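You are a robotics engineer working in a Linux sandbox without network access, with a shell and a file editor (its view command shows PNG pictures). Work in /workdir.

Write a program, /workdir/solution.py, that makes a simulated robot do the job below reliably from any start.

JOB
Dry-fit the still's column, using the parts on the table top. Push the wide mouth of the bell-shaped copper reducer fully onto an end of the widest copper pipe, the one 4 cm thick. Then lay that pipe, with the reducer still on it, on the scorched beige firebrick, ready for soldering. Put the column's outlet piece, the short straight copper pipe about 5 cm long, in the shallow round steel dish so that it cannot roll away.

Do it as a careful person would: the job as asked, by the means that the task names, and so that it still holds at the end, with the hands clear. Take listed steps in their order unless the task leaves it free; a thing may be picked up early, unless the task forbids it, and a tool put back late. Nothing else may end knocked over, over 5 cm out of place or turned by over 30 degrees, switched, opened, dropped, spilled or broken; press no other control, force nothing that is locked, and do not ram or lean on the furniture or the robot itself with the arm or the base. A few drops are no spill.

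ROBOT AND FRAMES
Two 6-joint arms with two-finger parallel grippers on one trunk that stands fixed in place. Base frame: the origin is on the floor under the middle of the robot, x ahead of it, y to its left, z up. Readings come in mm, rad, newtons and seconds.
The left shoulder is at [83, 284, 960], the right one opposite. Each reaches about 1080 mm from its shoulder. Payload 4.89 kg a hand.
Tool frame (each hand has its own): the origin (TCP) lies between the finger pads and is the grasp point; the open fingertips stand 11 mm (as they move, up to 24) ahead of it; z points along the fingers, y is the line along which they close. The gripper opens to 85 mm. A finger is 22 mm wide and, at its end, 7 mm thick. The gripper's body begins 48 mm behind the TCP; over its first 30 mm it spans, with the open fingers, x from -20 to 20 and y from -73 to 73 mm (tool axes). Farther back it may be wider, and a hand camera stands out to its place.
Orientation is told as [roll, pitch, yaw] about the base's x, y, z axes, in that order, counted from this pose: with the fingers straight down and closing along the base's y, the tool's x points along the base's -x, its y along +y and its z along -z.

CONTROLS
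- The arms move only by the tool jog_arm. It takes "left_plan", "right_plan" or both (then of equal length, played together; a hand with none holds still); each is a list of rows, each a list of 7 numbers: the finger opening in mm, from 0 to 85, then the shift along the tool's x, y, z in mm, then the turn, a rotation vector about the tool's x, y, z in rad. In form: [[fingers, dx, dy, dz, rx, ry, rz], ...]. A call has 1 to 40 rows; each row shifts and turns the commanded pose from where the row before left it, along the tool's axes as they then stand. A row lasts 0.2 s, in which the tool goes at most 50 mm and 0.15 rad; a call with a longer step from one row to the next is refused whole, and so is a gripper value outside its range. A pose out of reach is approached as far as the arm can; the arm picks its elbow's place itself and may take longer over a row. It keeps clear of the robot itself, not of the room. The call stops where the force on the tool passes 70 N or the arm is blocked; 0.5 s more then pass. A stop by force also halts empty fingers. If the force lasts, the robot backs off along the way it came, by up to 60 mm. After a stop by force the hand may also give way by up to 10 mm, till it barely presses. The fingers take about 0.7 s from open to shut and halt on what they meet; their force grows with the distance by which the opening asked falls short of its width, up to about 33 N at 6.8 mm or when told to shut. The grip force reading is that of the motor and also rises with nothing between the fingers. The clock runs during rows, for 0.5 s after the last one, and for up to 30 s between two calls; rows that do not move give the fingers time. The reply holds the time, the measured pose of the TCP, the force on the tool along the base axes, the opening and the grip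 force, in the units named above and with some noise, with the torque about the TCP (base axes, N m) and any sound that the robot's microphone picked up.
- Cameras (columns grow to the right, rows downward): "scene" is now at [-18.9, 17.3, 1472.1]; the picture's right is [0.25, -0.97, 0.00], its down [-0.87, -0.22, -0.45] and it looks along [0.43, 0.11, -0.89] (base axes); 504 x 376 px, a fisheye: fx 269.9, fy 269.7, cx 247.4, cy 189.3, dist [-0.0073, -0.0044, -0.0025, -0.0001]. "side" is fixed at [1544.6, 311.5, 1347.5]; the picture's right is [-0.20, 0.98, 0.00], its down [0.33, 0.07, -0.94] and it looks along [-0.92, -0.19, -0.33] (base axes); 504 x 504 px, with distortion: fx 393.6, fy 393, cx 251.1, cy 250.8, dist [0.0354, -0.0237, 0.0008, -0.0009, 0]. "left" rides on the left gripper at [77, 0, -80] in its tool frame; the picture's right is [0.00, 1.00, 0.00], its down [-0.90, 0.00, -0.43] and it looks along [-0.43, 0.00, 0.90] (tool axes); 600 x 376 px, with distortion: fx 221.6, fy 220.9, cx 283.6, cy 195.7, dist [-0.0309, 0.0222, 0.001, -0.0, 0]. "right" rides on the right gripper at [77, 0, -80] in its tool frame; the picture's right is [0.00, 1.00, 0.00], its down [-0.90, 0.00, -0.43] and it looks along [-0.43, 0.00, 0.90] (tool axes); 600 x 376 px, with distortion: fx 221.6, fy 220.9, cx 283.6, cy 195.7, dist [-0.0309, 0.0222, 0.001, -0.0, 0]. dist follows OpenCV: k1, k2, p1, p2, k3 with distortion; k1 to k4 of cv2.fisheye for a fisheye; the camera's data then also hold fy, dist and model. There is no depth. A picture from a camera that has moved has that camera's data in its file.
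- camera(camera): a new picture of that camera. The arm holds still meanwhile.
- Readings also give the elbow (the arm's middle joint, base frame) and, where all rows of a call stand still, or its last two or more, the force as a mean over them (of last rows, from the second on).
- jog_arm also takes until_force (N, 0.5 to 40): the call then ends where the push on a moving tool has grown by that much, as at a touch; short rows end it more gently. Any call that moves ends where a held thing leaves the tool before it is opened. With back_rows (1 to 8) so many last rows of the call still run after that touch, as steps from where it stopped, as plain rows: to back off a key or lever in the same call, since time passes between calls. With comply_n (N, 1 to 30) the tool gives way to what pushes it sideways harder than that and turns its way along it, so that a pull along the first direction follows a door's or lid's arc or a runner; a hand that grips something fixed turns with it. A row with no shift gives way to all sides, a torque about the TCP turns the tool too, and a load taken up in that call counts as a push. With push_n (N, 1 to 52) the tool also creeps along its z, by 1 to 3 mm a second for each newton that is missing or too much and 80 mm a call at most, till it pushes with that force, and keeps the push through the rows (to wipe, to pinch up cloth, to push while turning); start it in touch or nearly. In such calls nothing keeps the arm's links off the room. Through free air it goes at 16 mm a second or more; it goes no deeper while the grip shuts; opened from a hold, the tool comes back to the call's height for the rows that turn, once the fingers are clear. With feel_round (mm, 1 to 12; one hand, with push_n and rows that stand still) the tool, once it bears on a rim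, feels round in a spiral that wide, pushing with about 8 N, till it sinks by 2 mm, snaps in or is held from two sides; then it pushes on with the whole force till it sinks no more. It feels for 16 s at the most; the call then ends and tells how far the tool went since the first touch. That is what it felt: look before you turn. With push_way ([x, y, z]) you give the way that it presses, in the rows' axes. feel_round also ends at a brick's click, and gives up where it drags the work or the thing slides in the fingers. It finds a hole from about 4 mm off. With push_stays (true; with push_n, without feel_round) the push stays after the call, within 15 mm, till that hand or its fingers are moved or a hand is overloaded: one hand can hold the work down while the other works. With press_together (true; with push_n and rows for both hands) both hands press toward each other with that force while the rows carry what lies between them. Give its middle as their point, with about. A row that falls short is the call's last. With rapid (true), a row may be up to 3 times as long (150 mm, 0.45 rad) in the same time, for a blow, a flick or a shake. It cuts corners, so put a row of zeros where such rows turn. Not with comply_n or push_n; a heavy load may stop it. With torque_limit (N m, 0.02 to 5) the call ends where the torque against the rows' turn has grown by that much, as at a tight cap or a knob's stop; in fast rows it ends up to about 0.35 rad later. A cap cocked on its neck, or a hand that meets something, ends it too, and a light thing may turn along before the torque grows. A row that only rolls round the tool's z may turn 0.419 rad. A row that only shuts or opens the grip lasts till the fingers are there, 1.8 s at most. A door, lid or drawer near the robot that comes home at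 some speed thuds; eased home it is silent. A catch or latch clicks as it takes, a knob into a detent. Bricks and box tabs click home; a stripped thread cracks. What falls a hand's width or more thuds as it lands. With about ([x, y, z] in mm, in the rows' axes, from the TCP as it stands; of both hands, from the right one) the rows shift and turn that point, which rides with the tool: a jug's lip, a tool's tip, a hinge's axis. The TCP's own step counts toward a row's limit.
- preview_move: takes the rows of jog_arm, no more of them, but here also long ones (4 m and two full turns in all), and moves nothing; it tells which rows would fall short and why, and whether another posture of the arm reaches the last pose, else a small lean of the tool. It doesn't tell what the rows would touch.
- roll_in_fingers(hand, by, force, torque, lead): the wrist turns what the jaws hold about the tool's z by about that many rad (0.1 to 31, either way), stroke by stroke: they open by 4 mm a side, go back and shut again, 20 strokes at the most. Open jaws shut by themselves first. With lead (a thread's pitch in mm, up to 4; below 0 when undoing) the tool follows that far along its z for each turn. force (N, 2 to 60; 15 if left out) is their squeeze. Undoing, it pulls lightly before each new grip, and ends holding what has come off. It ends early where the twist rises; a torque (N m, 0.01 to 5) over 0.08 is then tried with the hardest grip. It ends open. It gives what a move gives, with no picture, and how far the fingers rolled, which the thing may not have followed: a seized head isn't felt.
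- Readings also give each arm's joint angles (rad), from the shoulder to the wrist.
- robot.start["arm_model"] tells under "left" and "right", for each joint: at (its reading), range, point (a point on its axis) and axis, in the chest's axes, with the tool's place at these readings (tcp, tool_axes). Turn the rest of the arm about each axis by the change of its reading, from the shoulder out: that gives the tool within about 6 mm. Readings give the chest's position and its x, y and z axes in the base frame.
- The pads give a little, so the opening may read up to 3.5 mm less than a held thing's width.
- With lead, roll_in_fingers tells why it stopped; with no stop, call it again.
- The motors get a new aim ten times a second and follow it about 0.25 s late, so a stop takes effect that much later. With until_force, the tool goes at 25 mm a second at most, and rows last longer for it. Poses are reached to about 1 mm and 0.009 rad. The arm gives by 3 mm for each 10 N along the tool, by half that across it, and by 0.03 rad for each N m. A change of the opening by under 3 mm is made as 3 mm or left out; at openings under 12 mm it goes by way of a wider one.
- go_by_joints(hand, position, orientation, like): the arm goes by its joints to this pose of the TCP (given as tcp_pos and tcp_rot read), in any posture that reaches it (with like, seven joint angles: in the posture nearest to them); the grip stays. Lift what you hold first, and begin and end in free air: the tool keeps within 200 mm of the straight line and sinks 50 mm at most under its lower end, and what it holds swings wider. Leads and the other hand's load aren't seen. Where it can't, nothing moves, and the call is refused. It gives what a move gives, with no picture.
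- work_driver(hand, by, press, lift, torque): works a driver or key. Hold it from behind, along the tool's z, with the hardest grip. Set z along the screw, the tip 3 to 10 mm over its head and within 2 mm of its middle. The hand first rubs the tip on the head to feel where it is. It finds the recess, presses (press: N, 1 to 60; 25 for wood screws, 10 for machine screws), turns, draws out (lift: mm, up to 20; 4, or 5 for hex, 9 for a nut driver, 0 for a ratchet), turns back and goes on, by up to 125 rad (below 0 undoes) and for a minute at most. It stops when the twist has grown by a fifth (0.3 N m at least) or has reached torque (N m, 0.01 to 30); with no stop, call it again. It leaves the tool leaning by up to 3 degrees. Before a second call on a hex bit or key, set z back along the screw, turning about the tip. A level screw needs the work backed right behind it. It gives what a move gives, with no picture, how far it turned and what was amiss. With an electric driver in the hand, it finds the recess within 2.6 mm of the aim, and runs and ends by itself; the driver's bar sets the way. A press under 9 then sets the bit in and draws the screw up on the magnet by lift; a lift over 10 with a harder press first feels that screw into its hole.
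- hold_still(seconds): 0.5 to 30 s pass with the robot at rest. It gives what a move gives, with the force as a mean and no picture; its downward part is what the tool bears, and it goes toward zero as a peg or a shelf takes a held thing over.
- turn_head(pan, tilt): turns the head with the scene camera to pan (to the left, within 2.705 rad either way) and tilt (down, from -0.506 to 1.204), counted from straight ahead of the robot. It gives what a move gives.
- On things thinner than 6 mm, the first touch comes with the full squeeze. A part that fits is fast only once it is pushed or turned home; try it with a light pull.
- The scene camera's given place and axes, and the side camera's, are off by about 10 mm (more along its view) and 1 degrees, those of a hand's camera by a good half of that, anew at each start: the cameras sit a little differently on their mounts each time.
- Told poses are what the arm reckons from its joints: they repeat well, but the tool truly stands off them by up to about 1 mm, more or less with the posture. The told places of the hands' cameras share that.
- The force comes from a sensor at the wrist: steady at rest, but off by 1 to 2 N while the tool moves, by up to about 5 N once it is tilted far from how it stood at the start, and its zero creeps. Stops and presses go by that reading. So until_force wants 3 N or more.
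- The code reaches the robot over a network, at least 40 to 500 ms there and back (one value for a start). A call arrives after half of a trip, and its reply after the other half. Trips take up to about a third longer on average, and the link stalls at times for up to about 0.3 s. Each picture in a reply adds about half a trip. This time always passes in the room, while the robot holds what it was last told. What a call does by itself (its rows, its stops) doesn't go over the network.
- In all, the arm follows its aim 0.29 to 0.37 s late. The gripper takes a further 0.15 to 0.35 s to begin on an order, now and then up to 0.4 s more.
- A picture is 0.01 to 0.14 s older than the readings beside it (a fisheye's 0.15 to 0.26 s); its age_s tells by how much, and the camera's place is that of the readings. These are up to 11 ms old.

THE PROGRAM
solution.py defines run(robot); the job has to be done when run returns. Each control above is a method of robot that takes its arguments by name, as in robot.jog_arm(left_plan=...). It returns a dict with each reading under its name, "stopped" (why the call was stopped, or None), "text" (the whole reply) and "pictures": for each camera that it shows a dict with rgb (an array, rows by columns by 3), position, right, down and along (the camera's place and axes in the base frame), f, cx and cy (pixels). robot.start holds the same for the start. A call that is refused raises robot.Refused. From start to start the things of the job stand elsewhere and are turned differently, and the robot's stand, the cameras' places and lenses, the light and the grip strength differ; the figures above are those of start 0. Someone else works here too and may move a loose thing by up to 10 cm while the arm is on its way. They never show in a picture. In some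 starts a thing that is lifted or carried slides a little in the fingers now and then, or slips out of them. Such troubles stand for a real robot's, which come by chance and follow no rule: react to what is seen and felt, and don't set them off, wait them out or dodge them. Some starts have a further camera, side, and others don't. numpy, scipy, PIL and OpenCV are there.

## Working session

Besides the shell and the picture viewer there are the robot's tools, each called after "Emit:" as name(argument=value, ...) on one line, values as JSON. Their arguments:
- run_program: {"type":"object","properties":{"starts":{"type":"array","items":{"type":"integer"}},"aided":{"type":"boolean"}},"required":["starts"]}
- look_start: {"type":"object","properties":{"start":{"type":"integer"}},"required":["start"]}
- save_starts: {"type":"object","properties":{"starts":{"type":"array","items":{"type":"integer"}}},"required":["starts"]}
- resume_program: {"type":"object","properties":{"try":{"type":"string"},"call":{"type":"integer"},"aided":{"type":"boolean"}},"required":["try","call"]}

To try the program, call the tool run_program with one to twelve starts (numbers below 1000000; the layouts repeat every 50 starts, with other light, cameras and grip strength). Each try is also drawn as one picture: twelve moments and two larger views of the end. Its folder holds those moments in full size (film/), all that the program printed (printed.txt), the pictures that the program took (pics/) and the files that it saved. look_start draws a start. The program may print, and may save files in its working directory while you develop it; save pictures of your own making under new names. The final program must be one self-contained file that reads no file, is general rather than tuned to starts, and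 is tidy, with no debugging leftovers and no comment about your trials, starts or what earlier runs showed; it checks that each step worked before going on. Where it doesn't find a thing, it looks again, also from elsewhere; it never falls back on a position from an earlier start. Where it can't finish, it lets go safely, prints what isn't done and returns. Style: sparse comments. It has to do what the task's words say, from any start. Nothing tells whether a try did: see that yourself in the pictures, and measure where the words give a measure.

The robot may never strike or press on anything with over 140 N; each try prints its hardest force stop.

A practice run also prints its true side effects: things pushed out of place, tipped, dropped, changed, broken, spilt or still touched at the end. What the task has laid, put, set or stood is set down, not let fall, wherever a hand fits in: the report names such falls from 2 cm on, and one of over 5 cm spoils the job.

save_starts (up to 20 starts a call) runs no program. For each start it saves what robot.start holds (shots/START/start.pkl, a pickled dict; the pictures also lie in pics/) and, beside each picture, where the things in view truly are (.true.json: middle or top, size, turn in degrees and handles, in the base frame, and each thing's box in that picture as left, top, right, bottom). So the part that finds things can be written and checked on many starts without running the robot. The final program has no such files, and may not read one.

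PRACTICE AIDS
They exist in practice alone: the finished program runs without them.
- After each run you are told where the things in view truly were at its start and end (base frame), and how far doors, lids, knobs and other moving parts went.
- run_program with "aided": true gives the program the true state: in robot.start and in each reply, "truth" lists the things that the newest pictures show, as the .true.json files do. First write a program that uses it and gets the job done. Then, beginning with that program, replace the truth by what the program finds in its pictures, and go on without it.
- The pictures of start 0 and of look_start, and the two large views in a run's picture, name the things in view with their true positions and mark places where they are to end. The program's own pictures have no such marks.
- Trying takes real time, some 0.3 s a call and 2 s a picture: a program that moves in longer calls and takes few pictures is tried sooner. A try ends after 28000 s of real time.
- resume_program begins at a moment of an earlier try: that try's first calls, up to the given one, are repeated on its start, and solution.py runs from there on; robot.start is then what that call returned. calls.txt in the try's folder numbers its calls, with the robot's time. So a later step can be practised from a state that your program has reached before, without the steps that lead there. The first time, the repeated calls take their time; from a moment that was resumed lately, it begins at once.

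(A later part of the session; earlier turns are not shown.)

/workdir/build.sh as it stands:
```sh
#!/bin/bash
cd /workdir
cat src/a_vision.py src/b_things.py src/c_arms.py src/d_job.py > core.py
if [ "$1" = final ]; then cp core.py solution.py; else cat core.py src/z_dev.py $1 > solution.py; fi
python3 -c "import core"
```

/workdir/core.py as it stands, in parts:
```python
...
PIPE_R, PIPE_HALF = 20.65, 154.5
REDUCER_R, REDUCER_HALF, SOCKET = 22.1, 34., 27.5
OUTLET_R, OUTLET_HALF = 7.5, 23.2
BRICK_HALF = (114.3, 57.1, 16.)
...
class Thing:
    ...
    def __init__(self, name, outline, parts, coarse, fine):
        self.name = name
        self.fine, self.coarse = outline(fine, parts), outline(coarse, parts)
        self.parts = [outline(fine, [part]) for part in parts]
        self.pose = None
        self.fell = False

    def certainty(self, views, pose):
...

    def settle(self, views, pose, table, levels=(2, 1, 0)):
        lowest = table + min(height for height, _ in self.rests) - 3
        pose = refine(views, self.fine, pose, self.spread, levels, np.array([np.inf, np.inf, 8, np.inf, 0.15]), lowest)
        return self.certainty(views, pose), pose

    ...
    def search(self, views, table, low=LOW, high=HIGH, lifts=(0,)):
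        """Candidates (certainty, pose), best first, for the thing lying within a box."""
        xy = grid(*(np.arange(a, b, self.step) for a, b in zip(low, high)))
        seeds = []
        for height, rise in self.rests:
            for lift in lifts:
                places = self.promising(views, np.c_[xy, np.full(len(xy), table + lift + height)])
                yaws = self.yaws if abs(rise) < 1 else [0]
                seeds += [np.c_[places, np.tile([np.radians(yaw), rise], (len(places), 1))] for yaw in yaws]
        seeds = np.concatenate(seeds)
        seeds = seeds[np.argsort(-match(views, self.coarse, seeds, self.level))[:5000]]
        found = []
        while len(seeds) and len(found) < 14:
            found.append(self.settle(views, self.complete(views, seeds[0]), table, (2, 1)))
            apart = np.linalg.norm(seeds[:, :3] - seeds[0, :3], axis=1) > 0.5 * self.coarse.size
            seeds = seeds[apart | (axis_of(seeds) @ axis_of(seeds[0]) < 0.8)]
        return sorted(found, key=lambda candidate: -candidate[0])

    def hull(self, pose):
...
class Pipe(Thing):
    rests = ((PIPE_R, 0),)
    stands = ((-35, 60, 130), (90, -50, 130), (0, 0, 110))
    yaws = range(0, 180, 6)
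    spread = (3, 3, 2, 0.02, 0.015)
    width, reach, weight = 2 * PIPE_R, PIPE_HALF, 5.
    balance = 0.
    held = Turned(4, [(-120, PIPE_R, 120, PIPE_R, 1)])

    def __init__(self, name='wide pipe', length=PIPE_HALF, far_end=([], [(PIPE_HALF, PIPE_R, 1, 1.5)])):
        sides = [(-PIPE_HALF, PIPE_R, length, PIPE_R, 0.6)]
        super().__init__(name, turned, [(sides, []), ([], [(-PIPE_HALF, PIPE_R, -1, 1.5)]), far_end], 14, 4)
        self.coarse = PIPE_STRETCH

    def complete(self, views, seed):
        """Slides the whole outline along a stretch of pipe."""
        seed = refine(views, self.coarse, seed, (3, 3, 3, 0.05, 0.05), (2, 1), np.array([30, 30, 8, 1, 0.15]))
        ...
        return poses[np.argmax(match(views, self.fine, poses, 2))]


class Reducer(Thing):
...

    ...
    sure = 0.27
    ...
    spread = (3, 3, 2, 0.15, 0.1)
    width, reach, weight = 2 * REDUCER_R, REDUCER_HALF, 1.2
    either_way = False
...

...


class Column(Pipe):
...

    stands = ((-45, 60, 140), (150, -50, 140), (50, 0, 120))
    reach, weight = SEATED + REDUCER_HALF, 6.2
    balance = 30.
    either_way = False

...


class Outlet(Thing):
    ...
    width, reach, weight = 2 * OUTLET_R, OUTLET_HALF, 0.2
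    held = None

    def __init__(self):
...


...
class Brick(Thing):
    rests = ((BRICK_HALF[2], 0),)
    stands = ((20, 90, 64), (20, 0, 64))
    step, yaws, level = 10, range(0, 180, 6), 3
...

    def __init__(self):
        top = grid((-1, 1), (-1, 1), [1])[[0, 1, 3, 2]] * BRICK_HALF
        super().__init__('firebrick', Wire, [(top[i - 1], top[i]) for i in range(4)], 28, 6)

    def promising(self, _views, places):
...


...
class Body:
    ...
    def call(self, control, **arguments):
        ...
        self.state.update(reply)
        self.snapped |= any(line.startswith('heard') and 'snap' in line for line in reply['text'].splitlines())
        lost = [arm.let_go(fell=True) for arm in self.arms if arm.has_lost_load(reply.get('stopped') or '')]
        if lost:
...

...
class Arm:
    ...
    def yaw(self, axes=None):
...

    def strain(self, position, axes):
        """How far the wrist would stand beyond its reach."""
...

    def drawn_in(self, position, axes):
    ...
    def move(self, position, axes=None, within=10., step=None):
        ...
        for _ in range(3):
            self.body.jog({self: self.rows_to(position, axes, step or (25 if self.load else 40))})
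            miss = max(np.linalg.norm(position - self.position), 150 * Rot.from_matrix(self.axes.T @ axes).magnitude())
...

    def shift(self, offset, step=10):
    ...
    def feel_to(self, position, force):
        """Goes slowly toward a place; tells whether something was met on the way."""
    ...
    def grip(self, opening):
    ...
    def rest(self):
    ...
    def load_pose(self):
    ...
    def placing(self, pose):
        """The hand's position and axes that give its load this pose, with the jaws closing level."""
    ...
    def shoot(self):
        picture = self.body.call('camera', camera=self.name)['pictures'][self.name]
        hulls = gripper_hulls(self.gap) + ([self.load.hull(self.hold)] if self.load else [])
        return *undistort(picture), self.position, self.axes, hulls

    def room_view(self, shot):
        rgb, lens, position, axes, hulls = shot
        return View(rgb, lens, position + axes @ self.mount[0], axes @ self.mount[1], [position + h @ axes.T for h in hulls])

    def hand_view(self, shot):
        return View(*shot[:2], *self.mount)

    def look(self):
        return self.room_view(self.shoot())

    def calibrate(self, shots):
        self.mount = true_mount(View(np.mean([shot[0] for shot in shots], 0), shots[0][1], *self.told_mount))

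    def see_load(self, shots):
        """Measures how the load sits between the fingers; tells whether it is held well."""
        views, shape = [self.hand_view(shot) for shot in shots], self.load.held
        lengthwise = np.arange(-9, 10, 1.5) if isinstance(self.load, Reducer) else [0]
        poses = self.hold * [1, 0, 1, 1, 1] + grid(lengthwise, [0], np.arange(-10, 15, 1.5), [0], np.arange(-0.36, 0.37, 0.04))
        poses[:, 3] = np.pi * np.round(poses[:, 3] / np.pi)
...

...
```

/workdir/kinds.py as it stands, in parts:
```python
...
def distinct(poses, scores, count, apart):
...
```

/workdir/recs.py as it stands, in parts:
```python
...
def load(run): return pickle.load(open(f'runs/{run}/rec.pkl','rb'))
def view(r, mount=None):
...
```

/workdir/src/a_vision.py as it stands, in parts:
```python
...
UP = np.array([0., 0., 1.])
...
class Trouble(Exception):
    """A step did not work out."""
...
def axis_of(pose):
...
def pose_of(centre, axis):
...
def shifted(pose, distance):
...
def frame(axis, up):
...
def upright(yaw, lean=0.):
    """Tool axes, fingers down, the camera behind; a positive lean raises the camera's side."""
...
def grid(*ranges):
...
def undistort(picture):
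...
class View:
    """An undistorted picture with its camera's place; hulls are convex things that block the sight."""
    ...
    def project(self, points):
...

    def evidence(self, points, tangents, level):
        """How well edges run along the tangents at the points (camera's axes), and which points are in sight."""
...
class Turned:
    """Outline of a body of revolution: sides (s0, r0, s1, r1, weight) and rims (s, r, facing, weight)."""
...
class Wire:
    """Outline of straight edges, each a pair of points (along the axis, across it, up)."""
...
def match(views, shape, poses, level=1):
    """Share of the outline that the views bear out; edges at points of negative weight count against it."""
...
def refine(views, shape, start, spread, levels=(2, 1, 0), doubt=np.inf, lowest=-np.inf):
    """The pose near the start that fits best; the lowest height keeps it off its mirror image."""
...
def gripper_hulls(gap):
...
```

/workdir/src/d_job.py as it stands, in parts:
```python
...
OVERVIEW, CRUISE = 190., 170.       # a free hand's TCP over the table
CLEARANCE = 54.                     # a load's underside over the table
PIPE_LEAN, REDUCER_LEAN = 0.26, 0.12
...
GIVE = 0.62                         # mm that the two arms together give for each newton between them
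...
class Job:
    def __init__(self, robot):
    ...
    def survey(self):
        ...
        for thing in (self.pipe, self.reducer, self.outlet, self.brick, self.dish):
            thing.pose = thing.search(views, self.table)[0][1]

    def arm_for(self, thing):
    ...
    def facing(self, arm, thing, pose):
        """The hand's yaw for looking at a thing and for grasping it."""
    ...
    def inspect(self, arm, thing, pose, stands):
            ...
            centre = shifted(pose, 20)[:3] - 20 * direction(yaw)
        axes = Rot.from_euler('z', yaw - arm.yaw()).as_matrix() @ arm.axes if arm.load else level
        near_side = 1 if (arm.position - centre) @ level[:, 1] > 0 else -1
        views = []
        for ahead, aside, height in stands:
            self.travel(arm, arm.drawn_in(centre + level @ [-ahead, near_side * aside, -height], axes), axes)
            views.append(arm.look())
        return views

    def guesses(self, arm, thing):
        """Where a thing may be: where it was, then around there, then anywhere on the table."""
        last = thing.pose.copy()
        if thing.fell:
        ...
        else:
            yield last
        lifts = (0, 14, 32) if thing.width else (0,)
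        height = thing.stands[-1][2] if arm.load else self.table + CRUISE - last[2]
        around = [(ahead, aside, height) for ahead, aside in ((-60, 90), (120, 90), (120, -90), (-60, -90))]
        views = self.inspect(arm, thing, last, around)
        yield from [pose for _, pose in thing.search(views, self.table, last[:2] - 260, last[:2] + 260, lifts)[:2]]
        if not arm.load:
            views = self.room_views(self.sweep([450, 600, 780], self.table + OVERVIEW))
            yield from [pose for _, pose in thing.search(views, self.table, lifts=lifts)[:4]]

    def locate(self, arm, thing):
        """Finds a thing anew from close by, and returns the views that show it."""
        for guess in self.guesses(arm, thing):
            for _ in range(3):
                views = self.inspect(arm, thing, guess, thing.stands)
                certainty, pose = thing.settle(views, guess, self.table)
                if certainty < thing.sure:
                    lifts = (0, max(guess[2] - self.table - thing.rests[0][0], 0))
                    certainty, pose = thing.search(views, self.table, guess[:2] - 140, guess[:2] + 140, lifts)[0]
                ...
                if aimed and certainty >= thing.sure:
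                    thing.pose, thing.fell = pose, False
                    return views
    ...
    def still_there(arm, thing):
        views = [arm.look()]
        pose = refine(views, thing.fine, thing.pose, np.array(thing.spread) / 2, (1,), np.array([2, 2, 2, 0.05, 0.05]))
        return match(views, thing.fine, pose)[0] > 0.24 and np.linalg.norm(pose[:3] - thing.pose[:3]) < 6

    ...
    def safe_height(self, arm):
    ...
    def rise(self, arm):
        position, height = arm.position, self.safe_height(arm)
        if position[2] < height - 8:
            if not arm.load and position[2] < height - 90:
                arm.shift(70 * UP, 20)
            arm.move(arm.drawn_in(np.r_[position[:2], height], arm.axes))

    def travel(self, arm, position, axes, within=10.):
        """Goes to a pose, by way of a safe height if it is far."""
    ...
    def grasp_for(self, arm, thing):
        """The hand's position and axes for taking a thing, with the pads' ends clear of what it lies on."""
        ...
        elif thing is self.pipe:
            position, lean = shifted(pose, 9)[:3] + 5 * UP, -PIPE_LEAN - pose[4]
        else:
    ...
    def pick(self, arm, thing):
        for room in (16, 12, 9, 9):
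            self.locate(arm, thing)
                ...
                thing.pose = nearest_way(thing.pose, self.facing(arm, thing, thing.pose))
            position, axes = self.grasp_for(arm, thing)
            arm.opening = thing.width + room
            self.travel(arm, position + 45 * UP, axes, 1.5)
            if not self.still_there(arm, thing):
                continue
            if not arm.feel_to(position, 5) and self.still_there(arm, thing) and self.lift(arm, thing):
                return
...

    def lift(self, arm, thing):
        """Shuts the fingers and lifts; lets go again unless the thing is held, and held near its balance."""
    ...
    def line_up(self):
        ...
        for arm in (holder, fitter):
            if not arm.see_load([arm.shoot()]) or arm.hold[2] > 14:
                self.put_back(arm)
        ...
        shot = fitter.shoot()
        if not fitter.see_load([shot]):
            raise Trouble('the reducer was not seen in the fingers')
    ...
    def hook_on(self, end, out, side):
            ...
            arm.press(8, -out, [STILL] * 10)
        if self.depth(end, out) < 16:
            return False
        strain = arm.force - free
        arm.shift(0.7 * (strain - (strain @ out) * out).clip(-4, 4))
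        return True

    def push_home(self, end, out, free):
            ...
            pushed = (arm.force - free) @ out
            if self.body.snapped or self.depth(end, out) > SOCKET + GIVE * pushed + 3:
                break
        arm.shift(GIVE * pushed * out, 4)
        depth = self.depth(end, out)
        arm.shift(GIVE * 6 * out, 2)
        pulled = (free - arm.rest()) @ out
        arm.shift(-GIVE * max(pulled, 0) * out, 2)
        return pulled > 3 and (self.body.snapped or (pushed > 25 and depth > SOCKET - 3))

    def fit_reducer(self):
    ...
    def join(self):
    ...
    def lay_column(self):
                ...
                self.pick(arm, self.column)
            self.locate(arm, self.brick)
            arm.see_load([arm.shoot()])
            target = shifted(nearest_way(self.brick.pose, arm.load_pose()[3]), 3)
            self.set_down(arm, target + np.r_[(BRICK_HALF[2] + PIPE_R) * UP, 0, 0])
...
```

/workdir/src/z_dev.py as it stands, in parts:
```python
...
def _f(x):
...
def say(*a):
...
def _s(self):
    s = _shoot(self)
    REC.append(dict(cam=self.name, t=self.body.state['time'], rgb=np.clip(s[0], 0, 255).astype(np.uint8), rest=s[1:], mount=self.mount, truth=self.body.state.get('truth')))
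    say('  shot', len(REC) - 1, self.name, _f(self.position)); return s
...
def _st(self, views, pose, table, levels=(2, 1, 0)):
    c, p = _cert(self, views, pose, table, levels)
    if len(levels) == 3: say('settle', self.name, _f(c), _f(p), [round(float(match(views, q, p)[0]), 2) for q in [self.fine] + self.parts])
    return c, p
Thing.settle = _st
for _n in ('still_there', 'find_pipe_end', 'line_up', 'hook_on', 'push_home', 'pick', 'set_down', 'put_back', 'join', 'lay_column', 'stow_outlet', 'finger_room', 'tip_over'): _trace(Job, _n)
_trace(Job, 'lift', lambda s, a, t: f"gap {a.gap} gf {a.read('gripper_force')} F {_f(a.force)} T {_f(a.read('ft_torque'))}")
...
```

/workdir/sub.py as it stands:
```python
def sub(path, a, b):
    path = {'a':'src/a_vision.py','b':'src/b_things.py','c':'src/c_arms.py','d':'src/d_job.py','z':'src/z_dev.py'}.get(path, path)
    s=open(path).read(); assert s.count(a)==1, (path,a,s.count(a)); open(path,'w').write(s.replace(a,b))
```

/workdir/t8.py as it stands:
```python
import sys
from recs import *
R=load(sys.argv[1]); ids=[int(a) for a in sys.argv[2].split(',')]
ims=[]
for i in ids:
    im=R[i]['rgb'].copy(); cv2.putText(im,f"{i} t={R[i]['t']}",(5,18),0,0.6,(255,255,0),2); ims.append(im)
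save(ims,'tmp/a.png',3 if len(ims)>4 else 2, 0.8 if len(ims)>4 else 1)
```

```bash
cd /workdir && python3 - <<'EOF'
from sub import sub
# ---- things
sub('a','''    def evidence(self''','''    def colours(self, points):
        u, v = np.clip(self.project(points), 0, np.array(self.free.shape[::-1]) - 1).astype(int).T
        return self.rgb[v, u][self.free[v, u] > 0]

    def evidence(self''')
sub('b','''        self.pose = None
        self.fell = False
''','''        self.pose, self.leads, self.fell = None, [], False
''')
sub('b','''    def settle(self''','''    def coppery(self, views, pose):
        """A small bonus for copper things where the colour bears them out."""
        points = pose[:3] + np.linspace(-self.reach, self.reach, 9)[:, None] * axis_of(pose)
        colours = np.concatenate([view.colours(points) for view in views] + [np.zeros((1, 3))])
        return np.clip(np.median((colours[:, 0] - colours[:, 2]) / (colours.sum(1) + 30)), 0, 0.13) if self.width else 0

    def settle(self''')
sub('b','''        return sorted(found, key=lambda candidate: -candidate[0])
''','''        distinct = []
        for certainty, pose in sorted(found, key=lambda one: -one[0] - self.coppery(views, one[1])):
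            if all(np.linalg.norm(pose[:3] - other[:3]) > 25 for _, other in distinct):
                distinct.append((certainty, pose))
        return distinct
''')
sub('b','''    weight = 2 * PIPE_R, PIPE_HALF, 5.''' if 0 else '2 * PIPE_R, PIPE_HALF, 5.','2 * PIPE_R, PIPE_HALF, 4.4')
sub('b','''    balance = 0.
''','''    balance = 13.       # where to grasp it, between its balance points without the reducer and with it
''')
sub('b','REDUCER_HALF, 1.2','REDUCER_HALF, 0.8')
sub('b','''REDUCER_HALF, 6.2
    balance = 30.''','''REDUCER_HALF, 5.2
    balance = 25.''')
sub('b','''    held = None
''','''    held = Turned(2, [(-OUTLET_HALF, OUTLET_R, OUTLET_HALF, OUTLET_R, 1)], [(OUTLET_HALF * way, OUTLET_R, way, 1) for way in (-1, 1)])
''')
sub('b','''    stands = ((20, 90, 64), (20, 0, 64))''','''    stands = ((60, 95, 70), (20, 0, 70))''')
sub('b','''        top = grid((-1, 1), (-1, 1), [1])[[0, 1, 3, 2]] * BRICK_HALF
        super().__init__('firebrick', Wire, [(top[i - 1], top[i]) for i in range(4)], 28, 6)
''','''        a, b, c, d = grid((-1, 1), (-1, 1), [1]) * BRICK_HALF
        parts = [[(a, c)], [(b, d)], [(a, b), (c, d)]]
        super().__init__('firebrick', lambda spacing, some: Wire(spacing, sum(some, [])), parts, 28, 6)

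    def distance(self, point):
        """How far a point lies outside the brick, seen from above."""
        local = (point - self.pose[:3]) @ frame(axis_of(self.pose), UP)
        return np.linalg.norm(np.maximum(np.abs(local) - BRICK_HALF, 0)[:2])
''')
# ---- arms
sub('c','''        self.snapped |= any(line.startswith('heard') and 'snap' in line for line in reply['text'].splitlines())
''','''        heard = ' '.join(line for line in reply['text'].splitlines() if line.startswith('heard'))
        self.snapped = (self.snapped or 'snap' in heard) and 'pop' not in heard
''')
sub('c','(25 if self.load else 40)','(15 if self.load else 40)')
sub('c','''        hulls = gripper_hulls(self.gap) + ([self.load.hull(self.hold)] if self.load else [])
        return *undistort(picture), self.position, self.axes, hulls

    def room_view(self, shot):
        rgb, lens, position, axes, hulls = shot
''','''        return *undistort(picture), self.position, self.axes, self.gap

    def room_view(self, shot):
        rgb, lens, position, axes, gap = shot
        hulls = gripper_hulls(gap) + ([self.load.hull(self.hold)] if self.load else [])
''')
sub('c','''    def hand_view(self, shot):
        return View(*shot[:2], *self.mount)

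    def look(self):
        return self.room_view(self.shoot())
''','''    def look(self):
        shot = self.shoot()
        if self.load:
            self.see_load(shot)
        return self.room_view(shot)
''')
sub('c','''    def see_load(self, shots):
        """Measures how the load sits between the fingers; tells whether it is held well."""
        views, shape = [self.hand_view(shot) for shot in shots], self.load.held
        lengthwise = np.arange(-9, 10, 1.5) if isinstance(self.load, Reducer) else [0]
''','''    def see_load(self, shot):
        """Measures how the load sits between the fingers; tells whether it is held well."""
        views, shape = [View(*shot[:2], *self.mount)], self.load.held
        lengthwise = [0] if isinstance(self.load, Pipe) else np.arange(-9, 10, 1.5)
''')
# ---- job
sub('d','CLEARANCE = 54. ','CLEARANCE = 58. ')
sub('d','''            thing.pose = thing.search(views, self.table)[0][1]
''','''            thing.pose, *thing.leads = [pose for _, pose in thing.search(views, self.table)[:5]]
''')
sub('d','''        axes = Rot.from_euler('z', yaw - arm.yaw()).as_matrix() @ arm.axes if arm.load else level
''','')
sub('d','''        for ahead, aside, height in stands:
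''','''        for ahead, aside, height in stands:
            axes = arm.placing(np.r_[centre, yaw + np.pi - arm.hold[3], 0])[1] if arm.load else level
''')
sub('d','''        """Where a thing may be: where it was, then around there, then anywhere on the table."""
''','''        """Where a thing may be: where it seemed to be, then around there, then anywhere on the table."""
''')
sub('d','''            yield last
        lifts = (0, 14, 32) if thing.width else (0,)
        height = thing.stands[-1][2] if arm.load else self.table + CRUISE - last[2]
        around = [(ahead, aside, height) for ahead, aside in ((-60, 90), (120, 90), (120, -90), (-60, -90))]
        views = self.inspect(arm, thing, last, around)
        yield from [pose for _, pose in thing.search(views, self.table, last[:2] - 260, last[:2] + 260, lifts)[:2]]
        if not arm.load:
''','''            yield last
        lifts = (0, 14, 32) if thing.width else (0,)
        if arm.serves(last):
            height = thing.stands[-1][2] if arm.load else self.table + CRUISE - last[2]
            around = [(ahead, aside, height) for ahead, aside in ((-60, 90), (120, 90), (120, -90), (-60, -90))]
            views = self.inspect(arm, thing, last, around)
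            yield from [pose for _, pose in thing.search(views, self.table, last[:2] - 260, last[:2] + 260, lifts)[:2]]
        if not arm.load:
            yield from thing.leads
''')
sub('d','''            for _ in range(3):
                views = self.inspect(arm, thing, guess, thing.stands)
''','''            for _ in range(3):
                if not arm.serves(guess):
                    break
                views = self.inspect(arm, thing, guess, thing.stands)
''')
sub('d','thing.pose, thing.fell = pose, False','thing.pose, thing.leads, thing.fell = pose, [], False')
sub('c','''    def strain(self''','''    def serves(self, pose):
        return pose[1] * self.side > -330

    def strain(self''')
sub('d','''        pose = refine(views, thing.fine, thing.pose, np.array(thing.spread) / 2, (1,), np.array([2, 2, 2, 0.05, 0.05]))
        return match(views, thing.fine, pose)[0] > 0.24 and''','''        pose = refine(views, thing.held, thing.pose, np.array(thing.spread) / 2, (1,), np.array([2, 2, 2, 0.05, 0.05]))
        return match(views, thing.held, pose)[0] > 0.24 and''')
sub('d','''        position, height = arm.position, self.safe_height(arm)
        if position[2] < height - 8:
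            if not arm.load and position[2] < height - 90:
                arm.shift(70 * UP, 20)
            arm.move(arm.drawn_in(np.r_[position[:2], height], arm.axes))
''','''        """Goes up to a safe height; a load that hangs askew is brought level."""
        position, axes, climb_by = arm.position, arm.axes, self.safe_height(arm) - arm.position[2]
        askew = arm.load and 0.08 < abs(arm.load_pose()[4]) < 1
        if askew:
            position, axes = arm.placing(arm.load_pose() * [1, 1, 1, 1, 0])
        elif climb_by > 90:
            arm.shift(70 * UP, 20)
        if askew or climb_by > 8:
            arm.move(arm.drawn_in(position + max(climb_by, 0) * UP, axes), axes)
''')
sub('d','position, lean = shifted(pose, 9)[:3] + 5 * UP','position, lean = shifted(pose, thing.balance)[:3] + 5 * UP')
sub('d','''            position, axes = self.grasp_for(arm, thing)
            arm.opening = thing.width + room
''','''            position, axes = self.grasp_for(arm, thing)
            arm.opening = thing.width + room
            if isinstance(thing, Pipe) and self.hemmed_in(thing, thing.balance):
                self.swing_clear(arm, thing)
                continue
''')
sub('d','for room in (16, 12, 9, 9):','for room in (16, 16, 12, 9, 9):')
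sub('d','''    def lift(self, arm, thing):''','''    def hemmed_in(self, pipe, along):
        """Whether the brick stands where a finger would take the pipe."""
        point, axes = shifted(pipe.pose, along)[:3], frame(axis_of(pipe.pose), UP)
        fingers = point + grid((-12, 12), (-PIPE_R - 20, PIPE_R + 20), [0]) @ axes.T
        low = point[2] - 16 < self.brick.pose[2] + BRICK_HALF[2]
        return low and min(self.brick.distance(finger) for finger in fingers) < 1

    def swing_clear(self, arm, pipe):
        """Takes a pipe that lies against the brick by a part that sticks out, and swings it away."""
        places = [s for s in range(-144, 145, 6) if not self.hemmed_in(pipe, s)]
        if not places:
            raise Trouble(f'the firebrick leaves no room to take the {pipe.name}')
        along = min(places, key=lambda s: abs(s - pipe.balance))
        position = shifted(pipe.pose, along)[:3] + 4 * UP
        pivot = shifted(pipe.pose, np.copysign(PIPE_HALF, pipe.balance - along))[:3]
        swing = np.cross(UP, position - pivot)
        turn = Rot.from_rotvec(np.copysign(0.2, swing @ (pipe.pose[:3] - self.brick.pose[:3])) * UP)
        self.travel(arm, position + 45 * UP, upright(self.facing(arm, pipe, pipe.pose)), 1.5)
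        if not arm.feel_to(position, 5):
            arm.grip(0)
            arm.shift(2 * UP)
            arm.move(pivot + turn.apply(arm.position - pivot), turn.as_matrix() @ arm.axes, step=5)
            arm.shift(-2 * UP)
            arm.grip(pipe.width + 16)
            pipe.pose = pose_of(pivot + turn.apply(pipe.pose[:3] - pivot), turn.apply(axis_of(pipe.pose)))
        arm.shift(55 * UP, 15)

    def lift(self, arm, thing):''')
sub('d','not arm.see_load([arm.shoot()])','not arm.see_load(arm.shoot())')
sub('d','not fitter.see_load([shot])','not fitter.see_load(shot)')
sub('d','''        if self.depth(end, out) < 16:
            return False
        strain = arm.force - free
''','''        strain = arm.force - free
        if self.depth(end, out) - GIVE * strain @ out < 6:
            return False
''')
sub('d','''            if self.body.snapped or self.depth(end, out) > SOCKET + GIVE * pushed + 3:
                break
        arm.shift(GIVE * pushed * out, 4)
        depth = self.depth(end, out)
        arm.shift(GIVE * 6 * out, 2)
        pulled = (free - arm.rest()) @ out
        arm.shift(-GIVE * max(pulled, 0) * out, 2)
        return pulled > 3 and (self.body.snapped or (pushed > 25 and depth > SOCKET - 3))
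''','''            depth = self.depth(end, out) - GIVE * pushed
            if self.body.snapped or not SOCKET / 2 < depth < SOCKET + 3:
                break
        home = self.body.snapped or (pushed > 25 and depth > SOCKET - 3)
        pulled = -pushed
        for _ in range(3):
            if pulled < 4:
                arm.shift(GIVE * (5.5 - pulled) * out, 3)
                pulled = (free - arm.rest()) @ out
        arm.shift(-GIVE * max(pulled, 0) * out, 2)
        return home and pulled > 3
''')
sub('d','''            self.locate(arm, self.brick)
            arm.see_load([arm.shoot()])
''','''            arm.look()
            self.locate(arm, self.brick)
''')
sub('z',"rest=s[1:], mount=self.mount","rest=(*s[1:4], gripper_hulls(s[4]) + ([self.load.hull(self.hold)] if self.load else [])), mount=self.mount")
sub('z',"'tip_over'):","'tip_over', 'swing_clear'):")
sub('z',"for _n in ('still_there', ","""def _still(arm, thing):
    views = [arm.look()]
    pose = refine(views, thing.held, thing.pose, np.array(thing.spread) / 2, (1,), np.array([2, 2, 2, 0.05, 0.05]))
    m = match(views, thing.held, pose)[0]; say('still_there', thing.name, _f(m), _f(pose[:3] - thing.pose[:3]))
    return m > 0.24 and np.linalg.norm(pose[:3] - thing.pose[:3]) < 6
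Job.still_there = staticmethod(_still)
for _n in (""")
sub('z',"[self.fine] + self.parts])","[self.fine] + self.parts], 'red', _f(float(self.coppery(views, p))))")
EOF
./build.sh; grep -n "def rise" -A14 src/d_job.py
```

```text
146:    def rise(self, arm):
147-        """Goes up to a safe height; a load that hangs askew is brought level."""
148-        position, axes, climb_by = arm.position, arm.axes, self.safe_height(arm) - arm.position[2]
149-        askew = arm.load and 0.08 < abs(arm.load_pose()[4]) < 1
150-        if askew:
151-            position, axes = arm.placing(arm.load_pose() * [1, 1, 1, 1, 0])
152-        elif climb_by > 90:
153-            arm.shift(70 * UP, 20)
154-        if askew or climb_by > 8:
155-            arm.move(arm.drawn_in(position + max(climb_by, 0) * UP, axes), axes)
156-
157-    def travel(self, arm, position, axes, within=10.):
158-        """Goes to a pose, by way of a safe height if it is far."""
159-        turn = Rot.from_matrix(arm.axes.T @ axes).magnitude()
160-        if np.linalg.norm((position - arm.position)[:2]) > (10 if arm.load else 190) or turn > 0.6:
```

Emit:
run_program(starts=[0])

```text
start 0: the program ran to its end; ended at 335 s after 178 calls; force stops 0; side effects: none; picture: runs/016_start0/film.png
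truly, at the start (base frame, mm): wide copper pipe middle [703.0, 38.0, 911.0], turned -94.0 degrees; firebrick top [600.0, -330.0, 922.0], turned 90.0 degrees; short copper pipe middle [864.0, 280.0, 898.0], turned -5.0 degrees; steel parts dish middle [595.0, 541.0, 912.0], turned 83.0 degrees; medium copper pipe middle [626.0, 292.0, 901.0], turned -23.0 degrees; 29 cm thin copper pipe middle [688.0, 254.0, 898.0], turned -22.0 degrees; eighth bend of the large copper sheet middle [727.0, 354.0, 890.0], turned to -0.0 degrees (shut 0.0, open 45.0); ninth bend of the large copper sheet middle [727.0, 411.0, 890.0], turned to -0.0 degrees (shut 0.0, open 45.0); seventh bend of the large copper sheet middle [727.0, 298.0, 890.0], turned to 0.0 degrees (shut 0.0, open 45.0); tenth bend of the large copper sheet middle [727.0, 468.0, 890.0], turned to -0.0 degrees (shut 0.0, open 45.0); copper tee middle [726.0, 513.0, 909.0], turned -40.0 degrees; copper tee middle [752.0, 492.0, 902.0], turned -35.0 degrees; large copper sheet middle [727.0, 241.0, 890.0], turned 90.0 degrees; eleventh bend of the large copper sheet middle [727.0, 525.0, 890.0], turned to -0.0 degrees (shut 0.0, open 45.0); sixth bend of the large copper sheet middle [728.0, 184.0, 890.0], turned to 0.0 degrees (shut 0.0, open 45.0); shallow copper elbow middle [817.0, 433.0, 900.0], turned -158.0 degrees
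truly, at the end (base frame, mm): wide copper pipe middle [601.0, -327.0, 942.0], turned 0.0 degrees; firebrick top [600.0, -330.0, 922.0], turned 90.0 degrees; short copper pipe middle [594.0, 538.0, 912.0], turned -4.0 degrees; steel parts dish middle [595.0, 541.0, 912.0], turned 83.0 degrees; firebrick middle [600.0, -330.0, 906.0], turned 90.0 degrees; medium copper pipe middle [626.0, 292.0, 901.0], turned -23.0 degrees; ninth bend of the large copper sheet middle [727.0, 411.0, 890.0], turned to -0.0 degrees (shut 0.0, open 45.0); copper tee middle [726.0, 513.0, 909.0], turned -40.0 degrees; tenth bend of the large copper sheet middle [727.0, 468.0, 890.0], turned to -0.0 degrees (shut 0.0, open 45.0); eighth bend of the large copper sheet middle [727.0, 354.0, 890.0], turned to -0.0 degrees (shut 0.0, open 45.0); copper tee middle [752.0, 492.0, 902.0], turned -35.0 degrees; eleventh bend of the large copper sheet middle [727.0, 525.0, 890.0], turned to 0.0 degrees (shut 0.0, open 45.0); 29 cm thin copper pipe middle [688.0, 254.0, 898.0], turned -22.0 degrees; seventh bend of the large copper sheet middle [727.0, 298.0, 890.0], turned to 0.0 degrees (shut 0.0, open 45.0); copper reducer coupling middle [600.0, -166.0, 942.0], turned 0.0 degrees; twelfth bend of the large copper sheet middle [727.0, 581.0, 890.0], turned to -0.0 degrees (shut 0.0, open 45.0)
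truly, parts that move: eighth bend of the large copper sheet turns from 0 (shut) to 45 (open) degrees: -0 at the start, -0 to -0 on the way, -0 at the end; ninth bend of the large copper sheet turns from 0 (shut) to 45 (open) degrees: -0 at the start, -0 to -0 on the way, -0 at the end; seventh bend of the large copper sheet turns from 0 (shut) to 45 (open) degrees: 0 at the start, 0 to 0 on the way, 0 at the end; tenth bend of the large copper sheet turns from 0 (shut) to 45 (open) degrees: -0 at the start, -0 to -0 on the way, -0 at the end; eleventh bend of the large copper sheet turns from 0 (shut) to 45 (open) degrees: -0 at the start, -0 to -0 on the way, 0 at the end; sixth bend of the large copper sheet turns from 0 (shut) to 45 (open) degrees: 0 at the start, 0 to 0 on the way, 0 at the end; fifth bend of the large copper sheet turns from 0 (shut) to 45 (open) degrees: -0 at the start, -0 to -0 on the way, -0 at the end; fourth bend of the large copper sheet turns from 0 (shut) to 45 (open) degrees: -0 at the start, -0 to -0 on the way, -0 at the end
Done.
```

```bash
cd /workdir; grep -v '  shot' runs/016_start0/log.txt | cut -c1-180 | sed -n '3,200p'
```

```text
  42.7    36 search -> ((0.34,[704.1, 37.5, 909.5, 176.1, 0.1])) wide pipe
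  42.7    48 search -> ((0.36,[775.1, 113.5, 908.2, 161.3, 19.9]),(0.17,[741.6, 123.9, 918.5, 343.9, -13.0])) reducer
  42.7    53 search -> ((0.15,[814.4, 428.8, 892.9, 111.6, -1.5]),(0.15,[854.9, 284.1, 892.5, 80.3, -5.4])) short pipe
  42.7    60 search -> ((0.65,[600.4, -330.7, 904.8, 89.6, 0.0]),(0.21,[1012.7, -564.8, 902.0, 95.6, 0.0])) firebrick
  42.7    62 search -> ((0.43,[590.7, 540.3, 913.5, 0.0, 90.0]),(0.18,[991.0, -523.1, 906.8, 0.0, 90.0])) dish
  42.7    62 survey -> None table 888.0 mounts ['[79.64, 0.67, -75.39]', '[69.74, 0.27, -71.84]']
  42.7    62 finger_room right wide pipe reducer -> 50.27 
  42.7    62 finger_room left reducer wide pipe -> 29.62 
  85.6    62 settle wide pipe 0.48 [704.7, 37.1, 911.0, 175.6, 0.1] [0.57, 0.6, 0.53, 0.39] red 0.13
  85.6    62 locate right wide pipe -> (.,.) [704.7, 37.1, 911.0, 175.6, 0.1]
  87.8    62 still_there wide pipe 0.47 [1.08, 0.34, 0.32]
  92.2    62 feel_to right [717.69, 36.08, 915.98] 5 -> False [717.7, 36.3, 916.1] F [-0.9, -0.4, 1.1]
  92.2    62 still_there wide pipe 0.48 [0.31, 0.43, 0.54]
  93.9    62 rest right -> [-0.9, -0.6, 1.2] 
  99.4    62 lift right wide pipe -> True gap 40.4 gf 32.8 F [-1.5, -1.1, -4.4] T [0.15, -0.25, 0.01]
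  99.4    62 pick right wide pipe -> None 
 112.2    63 settle reducer 0.48 [773.7, 114.1, 910.7, 161.3, 19.7] [0.53, 0.51, 0.6, 0.44] red 0.13
 112.2    63 locate left reducer -> (.,.) [773.7, 114.1, 910.7, 161.3, 19.7]
 114.5    63 still_there reducer 0.45 [0.02, 0.14, -0.26]
 119.1    63 feel_to left [758.55, 119.28, 918.44] 5 -> False [758.0, 120.1, 918.0] F [-0.3, 0.4, 0.5]
 119.1    63 still_there reducer 0.42 [0.28, -0.36, -0.06]
 120.8    63 rest left -> [-0.1, 0.1, 0.2] 
 126.3    63 lift left reducer -> True gap 44.0 gf 32.7 F [0.3, -1.0, -0.5] T [0.15, 0.06, 0.02]
 126.3    63 pick left reducer -> None 
 127.3    63 see_load right -> True [13.9, 0.3, 5.0, -179.6, 13.2]
 127.3    63 see_load left -> True [-18.3, -0.1, 3.1, -0.1, -7.6]
 132.9    64 see_load left -> True [-19.0, -0.1, 2.7, -0.1, -6.8]
 135.6    64 see_load left -> True [-19.0, 0.0, 3.1, -0.4, -7.3]
 135.6    64 find_pipe_end -> ([704.29, -58.58, 970.99],[0.01, 1.0, 0.04]) 
 138.1    65 see_load left -> True [-18.9, -0.1, 3.2, -0.1, -7.1]
 138.1    65 find_pipe_end -> ([704.14, -58.64, 970.94],[0.0, 1.0, 0.04]) 
 138.1    65 line_up -> ([704.14, -58.64, 970.94],[0.0, 1.0, 0.04]) 
 140.8    65 rest left -> [-0.1, 0.2, 0.0] 
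 144.6    66 rest left -> [0.1, 0.2, -0.5] 
 146.9    66 press -> None [692.4, -46.1, 971.8] F [-0.9, 2.6, -0.3]
 151.4    66 press -> None [701.3, -46.9, 971.8] F [-4.7, 3.0, 0.8]
 156.7    66 press -> None [700.9, -58.4, 971.5] F [3.2, 0.7, 0.0]
 156.7    66 depth -> 14.65 
 159.5    66 press -> None [701.1, -67.8, 971.0] F [4.1, 4.9, 0.7]
 159.5    66 depth -> 24.05 
 160.6    66 hook_on [704.14, -58.64, 970.94] [0.0, 1.0, 0.04] 1 -> True 
 163.3    66 press -> None [704.4, -74.7, 970.0] F [-0.6, 14.4, -0.6]
 163.3    66 depth -> 30.98 
 166.0    66 press -> None [704.4, -77.4, 970.1] F [-0.4, 21.7, -0.5]
 166.0    66 depth -> 33.67 
 168.7    66 press -> None [704.7, -78.6, 969.9] F [-0.2, 25.2, -1.1]
 168.7    66 depth -> 34.88 
 171.4    66 press -> None [705.3, -80.5, 969.8] F [-0.9, 29.6, -0.4]
 171.4    66 depth -> 36.78 
 175.2    66 rest left -> [-0.2, -0.8, -2.0] 
 177.5    66 rest left -> [0.2, -0.7, -1.2] 
 179.9    66 rest left -> [-0.2, 0.0, 0.0] 
 180.9    66 push_home [704.14, -58.64, 970.94] [0.0, 1.0, 0.04] [-0.1, 0.2, 0.0] -> False 
 180.9    66 depth -> 17.92 
 184.0    66 see_load right -> True [15.9, 0.2, 4.3, -179.5, 12.2]
 184.0    66 see_load left -> True [-18.6, -0.1, 3.5, -0.0, -8.9]
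 186.8    66 see_load left -> True [-19.0, 0.1, 3.2, -0.7, -7.4]
 189.3    66 see_load left -> True [-19.1, -0.1, 3.2, -0.1, -7.4]
 189.3    67 find_pipe_end -> ([703.0, -58.58, 971.58],[-0.0, 1.0, 0.05]) 
 191.9    67 see_load left -> True [-19.1, -0.2, 8.0, -0.0, -15.6]
 191.9    68 find_pipe_end -> ([703.06, -58.62, 971.34],[-0.01, 1.0, 0.04]) 
 191.9    68 line_up -> ([703.06, -58.62, 971.34],[-0.01, 1.0, 0.04]) 
 194.4    68 rest left -> [0.0, -0.4, 0.4] 
 200.8    68 rest left -> [0.2, -0.4, 0.7] 
 203.0    68 press -> None [714.3, -48.0, 973.5] F [-0.4, 2.6, 0.9]
 207.6    68 press -> None [705.1, -48.9, 974.1] F [4.3, 3.1, 0.5]
 212.9    68 press -> None [705.2, -58.1, 974.8] F [-2.1, 0.9, 0.1]
 212.9    68 depth -> 12.77 
 215.7    68 press -> None [704.9, -69.1, 974.1] F [-2.7, 1.7, 0.5]
 215.7    68 depth -> 23.79 
 216.8    68 hook_on [703.06, -58.62, 971.34] [-0.01, 1.0, 0.04] -1 -> True 
 219.5    68 press -> None [704.7, -76.8, 973.1] F [-1.3, 15.1, 0.9]
 219.5    68 depth -> 31.51 
 222.2    68 heard: snap
 222.2    68 press -> None [705.1, -80.6, 972.6] F [-2.0, 21.5, 1.6]
 222.2    68 depth -> 35.34 
 225.6    68 rest left -> [-0.4, -4.8, 0.5] 
 226.9    68 push_home [703.06, -58.62, 971.34] [-0.01, 1.0, 0.04] [0.0, -0.4, 0.4] -> True 
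 230.2    68 join -> None 
 235.8    68 see_load right -> True [15.8, 0.2, 4.4, 180.6, 12.1]
 238.2    68 see_load right -> True [15.8, 0.5, 3.9, 180.9, 13.4]
 241.0    68 see_load right -> True [15.8, 0.4, 4.9, 180.5, 12.0]
 241.0    69 settle firebrick 0.37 [599.9, -328.1, 904.5, 89.8, 0.0] [0.4, 0.4, 0.43, 0.34] red 0.00
 241.0    69 locate right firebrick -> (.,.) [599.9, -328.1, 904.5, 89.8, 0.0]
 244.1    69 rest right -> [-0.8, -0.6, -5.1] 
 246.2    69 stop stopped in row 7 (right hand): the force on the tool changed by as muc
 246.2    69 feel_to right [600.1, -310.8, 927.3] 3.50 -> True [600.3, -310.7, 950.7] F [-0.2, -0.5, -5.2]
 247.5    69 rest right -> [-1.1, -0.6, -4.5] 
 249.8    69 rest right -> [-1.0, 0.0, 0.1] 
 254.1    69 set_down right [599.9, -325.1, 941.2, 89.8, 0.0] -> None 
 261.7    69 settle pipe with the reducer 0.39 [601.0, -326.5, 942.4, 90.1, 0.5] [0.4, 0.38, 0.49, 0.4] red 0.13
 261.7    69 locate right pipe with the reducer -> (.,.) [601.0, -326.5, 942.4, 90.1, 0.5]
 261.7    69 settle firebrick 0.26 [600.4, -329.3, 904.3, 89.8, 0.0] [0.42, 0.53, 0.57, 0.11] red 0.00
 261.7    69 lay_column -> None 
 274.8    70 settle short pipe 0.14 [818.7, 431.5, 892.6, 135.4, -0.7] [0.18, 0.2, 0.1, 0.27] red 0.13
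 274.8    72 search -> ((0.16,[857.6, 289.4, 892.6, 77.1, -7.9]),(0.14,[818.3, 430.7, 892.7, 133.8, 0.9])) short pipe
 291.6    73 settle short pipe 0.30 [863.2, 280.5, 896.7, 85.8, -1.1] [0.39, 0.49, 0.36, 0.2] red 0.13
 291.6    73 locate left short pipe -> (.,.) [863.2, 280.5, 896.7, 85.8, -1.1]
 293.6    73 still_there short pipe 0.31 [-0.72, 0.35, 0.16]
 298.1    73 feel_to left [863.24, 280.51, 915.39] 5 -> False [863.3, 280.1, 915.5] F [-0.6, -0.6, 0.4]
 298.1    73 still_there short pipe 0.41 [0.52, 0.28, 1.41]
 299.9    73 rest left -> [-0.6, -0.3, 0.1] 
 304.8    73 lift left short pipe -> True gap 15.2 gf 32.7 F [-0.1, -0.6, -0.1] T [0.08, -0.02, 0.0]
 304.8    73 pick left short pipe -> None 
 310.3    73 see_load left -> True [-2.8, -0.2, 19.6, -180.4, -2.1]
 312.7    73 see_load left -> True [-2.8, -0.0, 19.5, -180.7, -2.1]
 312.7    73 settle dish 0.38 [593.6, 540.2, 912.7, 0.0, 90.0] [0.38, 0.38] red 0.00
 312.7    73 locate left dish -> (.,.) [593.6, 540.2, 912.7, 0.0, 90.0]
 317.2    73 rest left -> [-0.1, -0.1, 0.5] 
 319.6    73 stop stopped in row 8 (left hand): the force on the tool changed by as much
 319.6    73 feel_to left [593.0, 538.1, 911.4] 3.50 -> True [593.5, 538.3, 930.2] F [-0.5, -0.5, 2.4]
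 322.9    73 set_down left [593.6, 540.2, 913.2, 86.8, 0.0] -> None 
 328.0    74 settle short pipe 0.30 [592.8, 537.3, 912.0, 86.9, -1.1] [0.39, 0.45, 0.53, 0.2] red 0.13
 328.0    74 locate left short pipe -> (.,.) [592.8, 537.3, 912.0, 86.9, -1.1]
 328.0    74 stow_outlet -> None 
 328.0    74 put_back left -> None 
 333.7    74 put_back right -> None 
```

View /workdir/runs/016_start0/film.png

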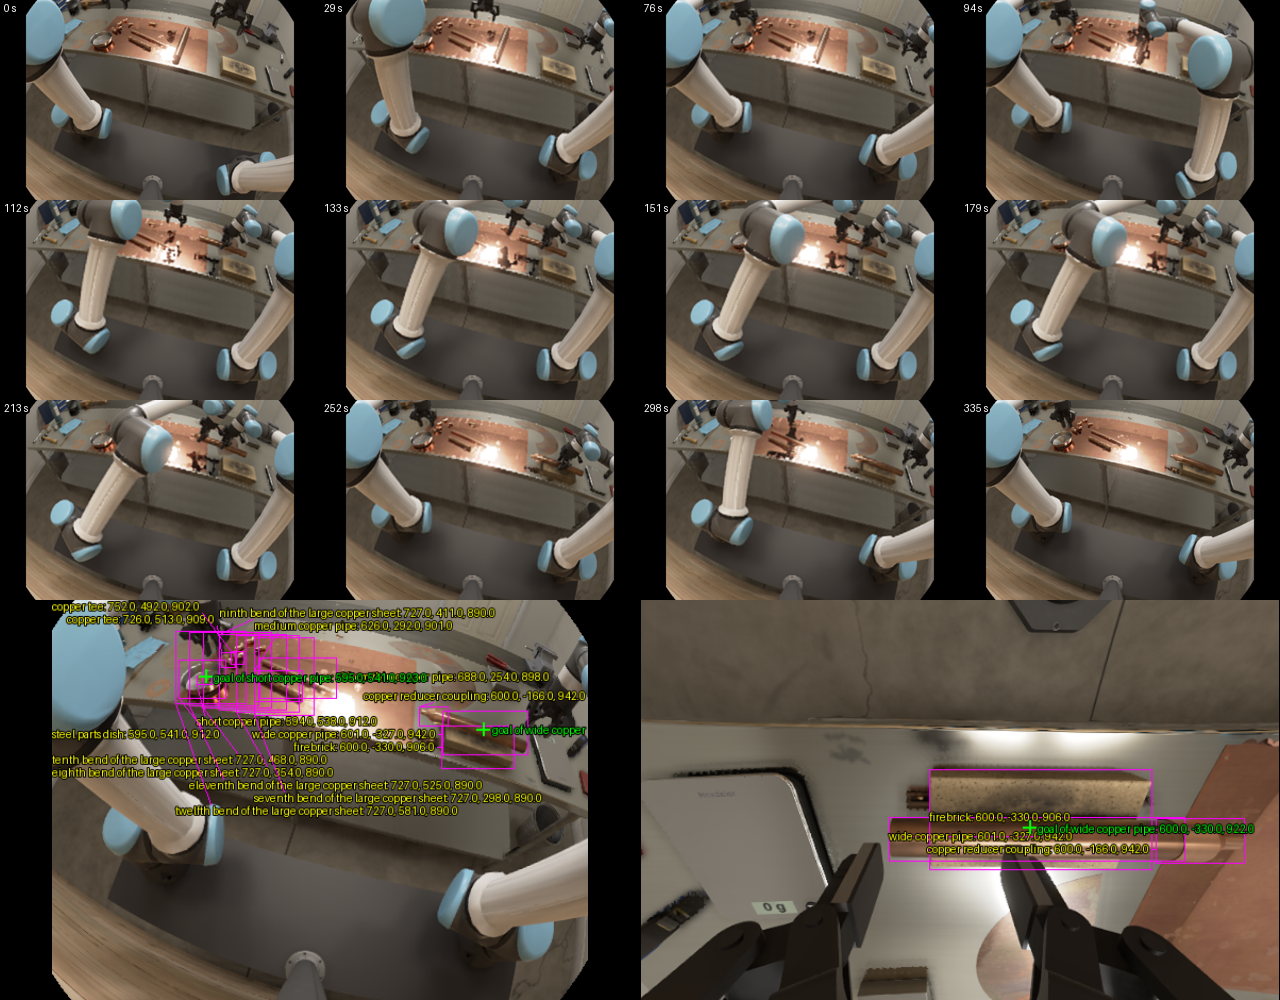

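```bash
cd /workdir && awk '$2>156 && $2<176' runs/016_start0/calls.txt; cat > tmp/e1.py <<'EOF'
import numpy as np
from scipy.spatial.transform import Rotation as Rot
def tr(st):
    return {t['name'][:8]: (t.get('centre'), t['yaw'], t.get('tilt')) for t in st.get('truth', []) if t['name'].startswith(('wide', 'copper red'))}
def run(robot):
    def show(tag, r):
        print(tag, r['left_tcp_pos'], 'F', r['left_wrist_force'], 'T', r['left_ft_torque'], 'R F', r['right_wrist_force'], 'T', r['right_ft_torque'], r['stopped'], [l for l in r['text'].split('\n') if l.startswith('heard')])
    def cam():
        r = robot.camera(camera='left'); print('   ', tr(r))
    show('start', robot.start); cam()
    A = Rot.from_euler('xyz', robot.start['left_tcp_rot']).as_matrix() @ np.diag([-1., 1, -1])
    way = (np.array([0, -1, -0.04]) @ A).tolist()
    for f in (16, 23, 26):
        show(f, robot.jog_arm(left_plan=[[0]*7]*9, push_n=f, push_way=way))
    cam()
    for name, ax in (('yaw', [0,0,1]), ('pitch', [1,0,0]), ('roll', [0,1,0])):
        for s in (1, -2, 1):
            rv = (np.array(ax) * s * 0.03 / 4) @ A
            show(name + str(s), robot.jog_arm(left_plan=[[0,0,0,0,*rv]]*4 + [[0]*7]*2, push_n=25, push_way=way))
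    cam()
EOF
cp tmp/e1.py solution.py
```

```text
73 156.7 s jog_arm
74 159.5 s jog_arm
75 160.6 s jog_arm
76 163.3 s jog_arm
77 166.0 s jog_arm
78 168.7 s jog_arm
79 171.4 s jog_arm
80 173.9 s jog_arm
81 175.2 s jog_arm
```

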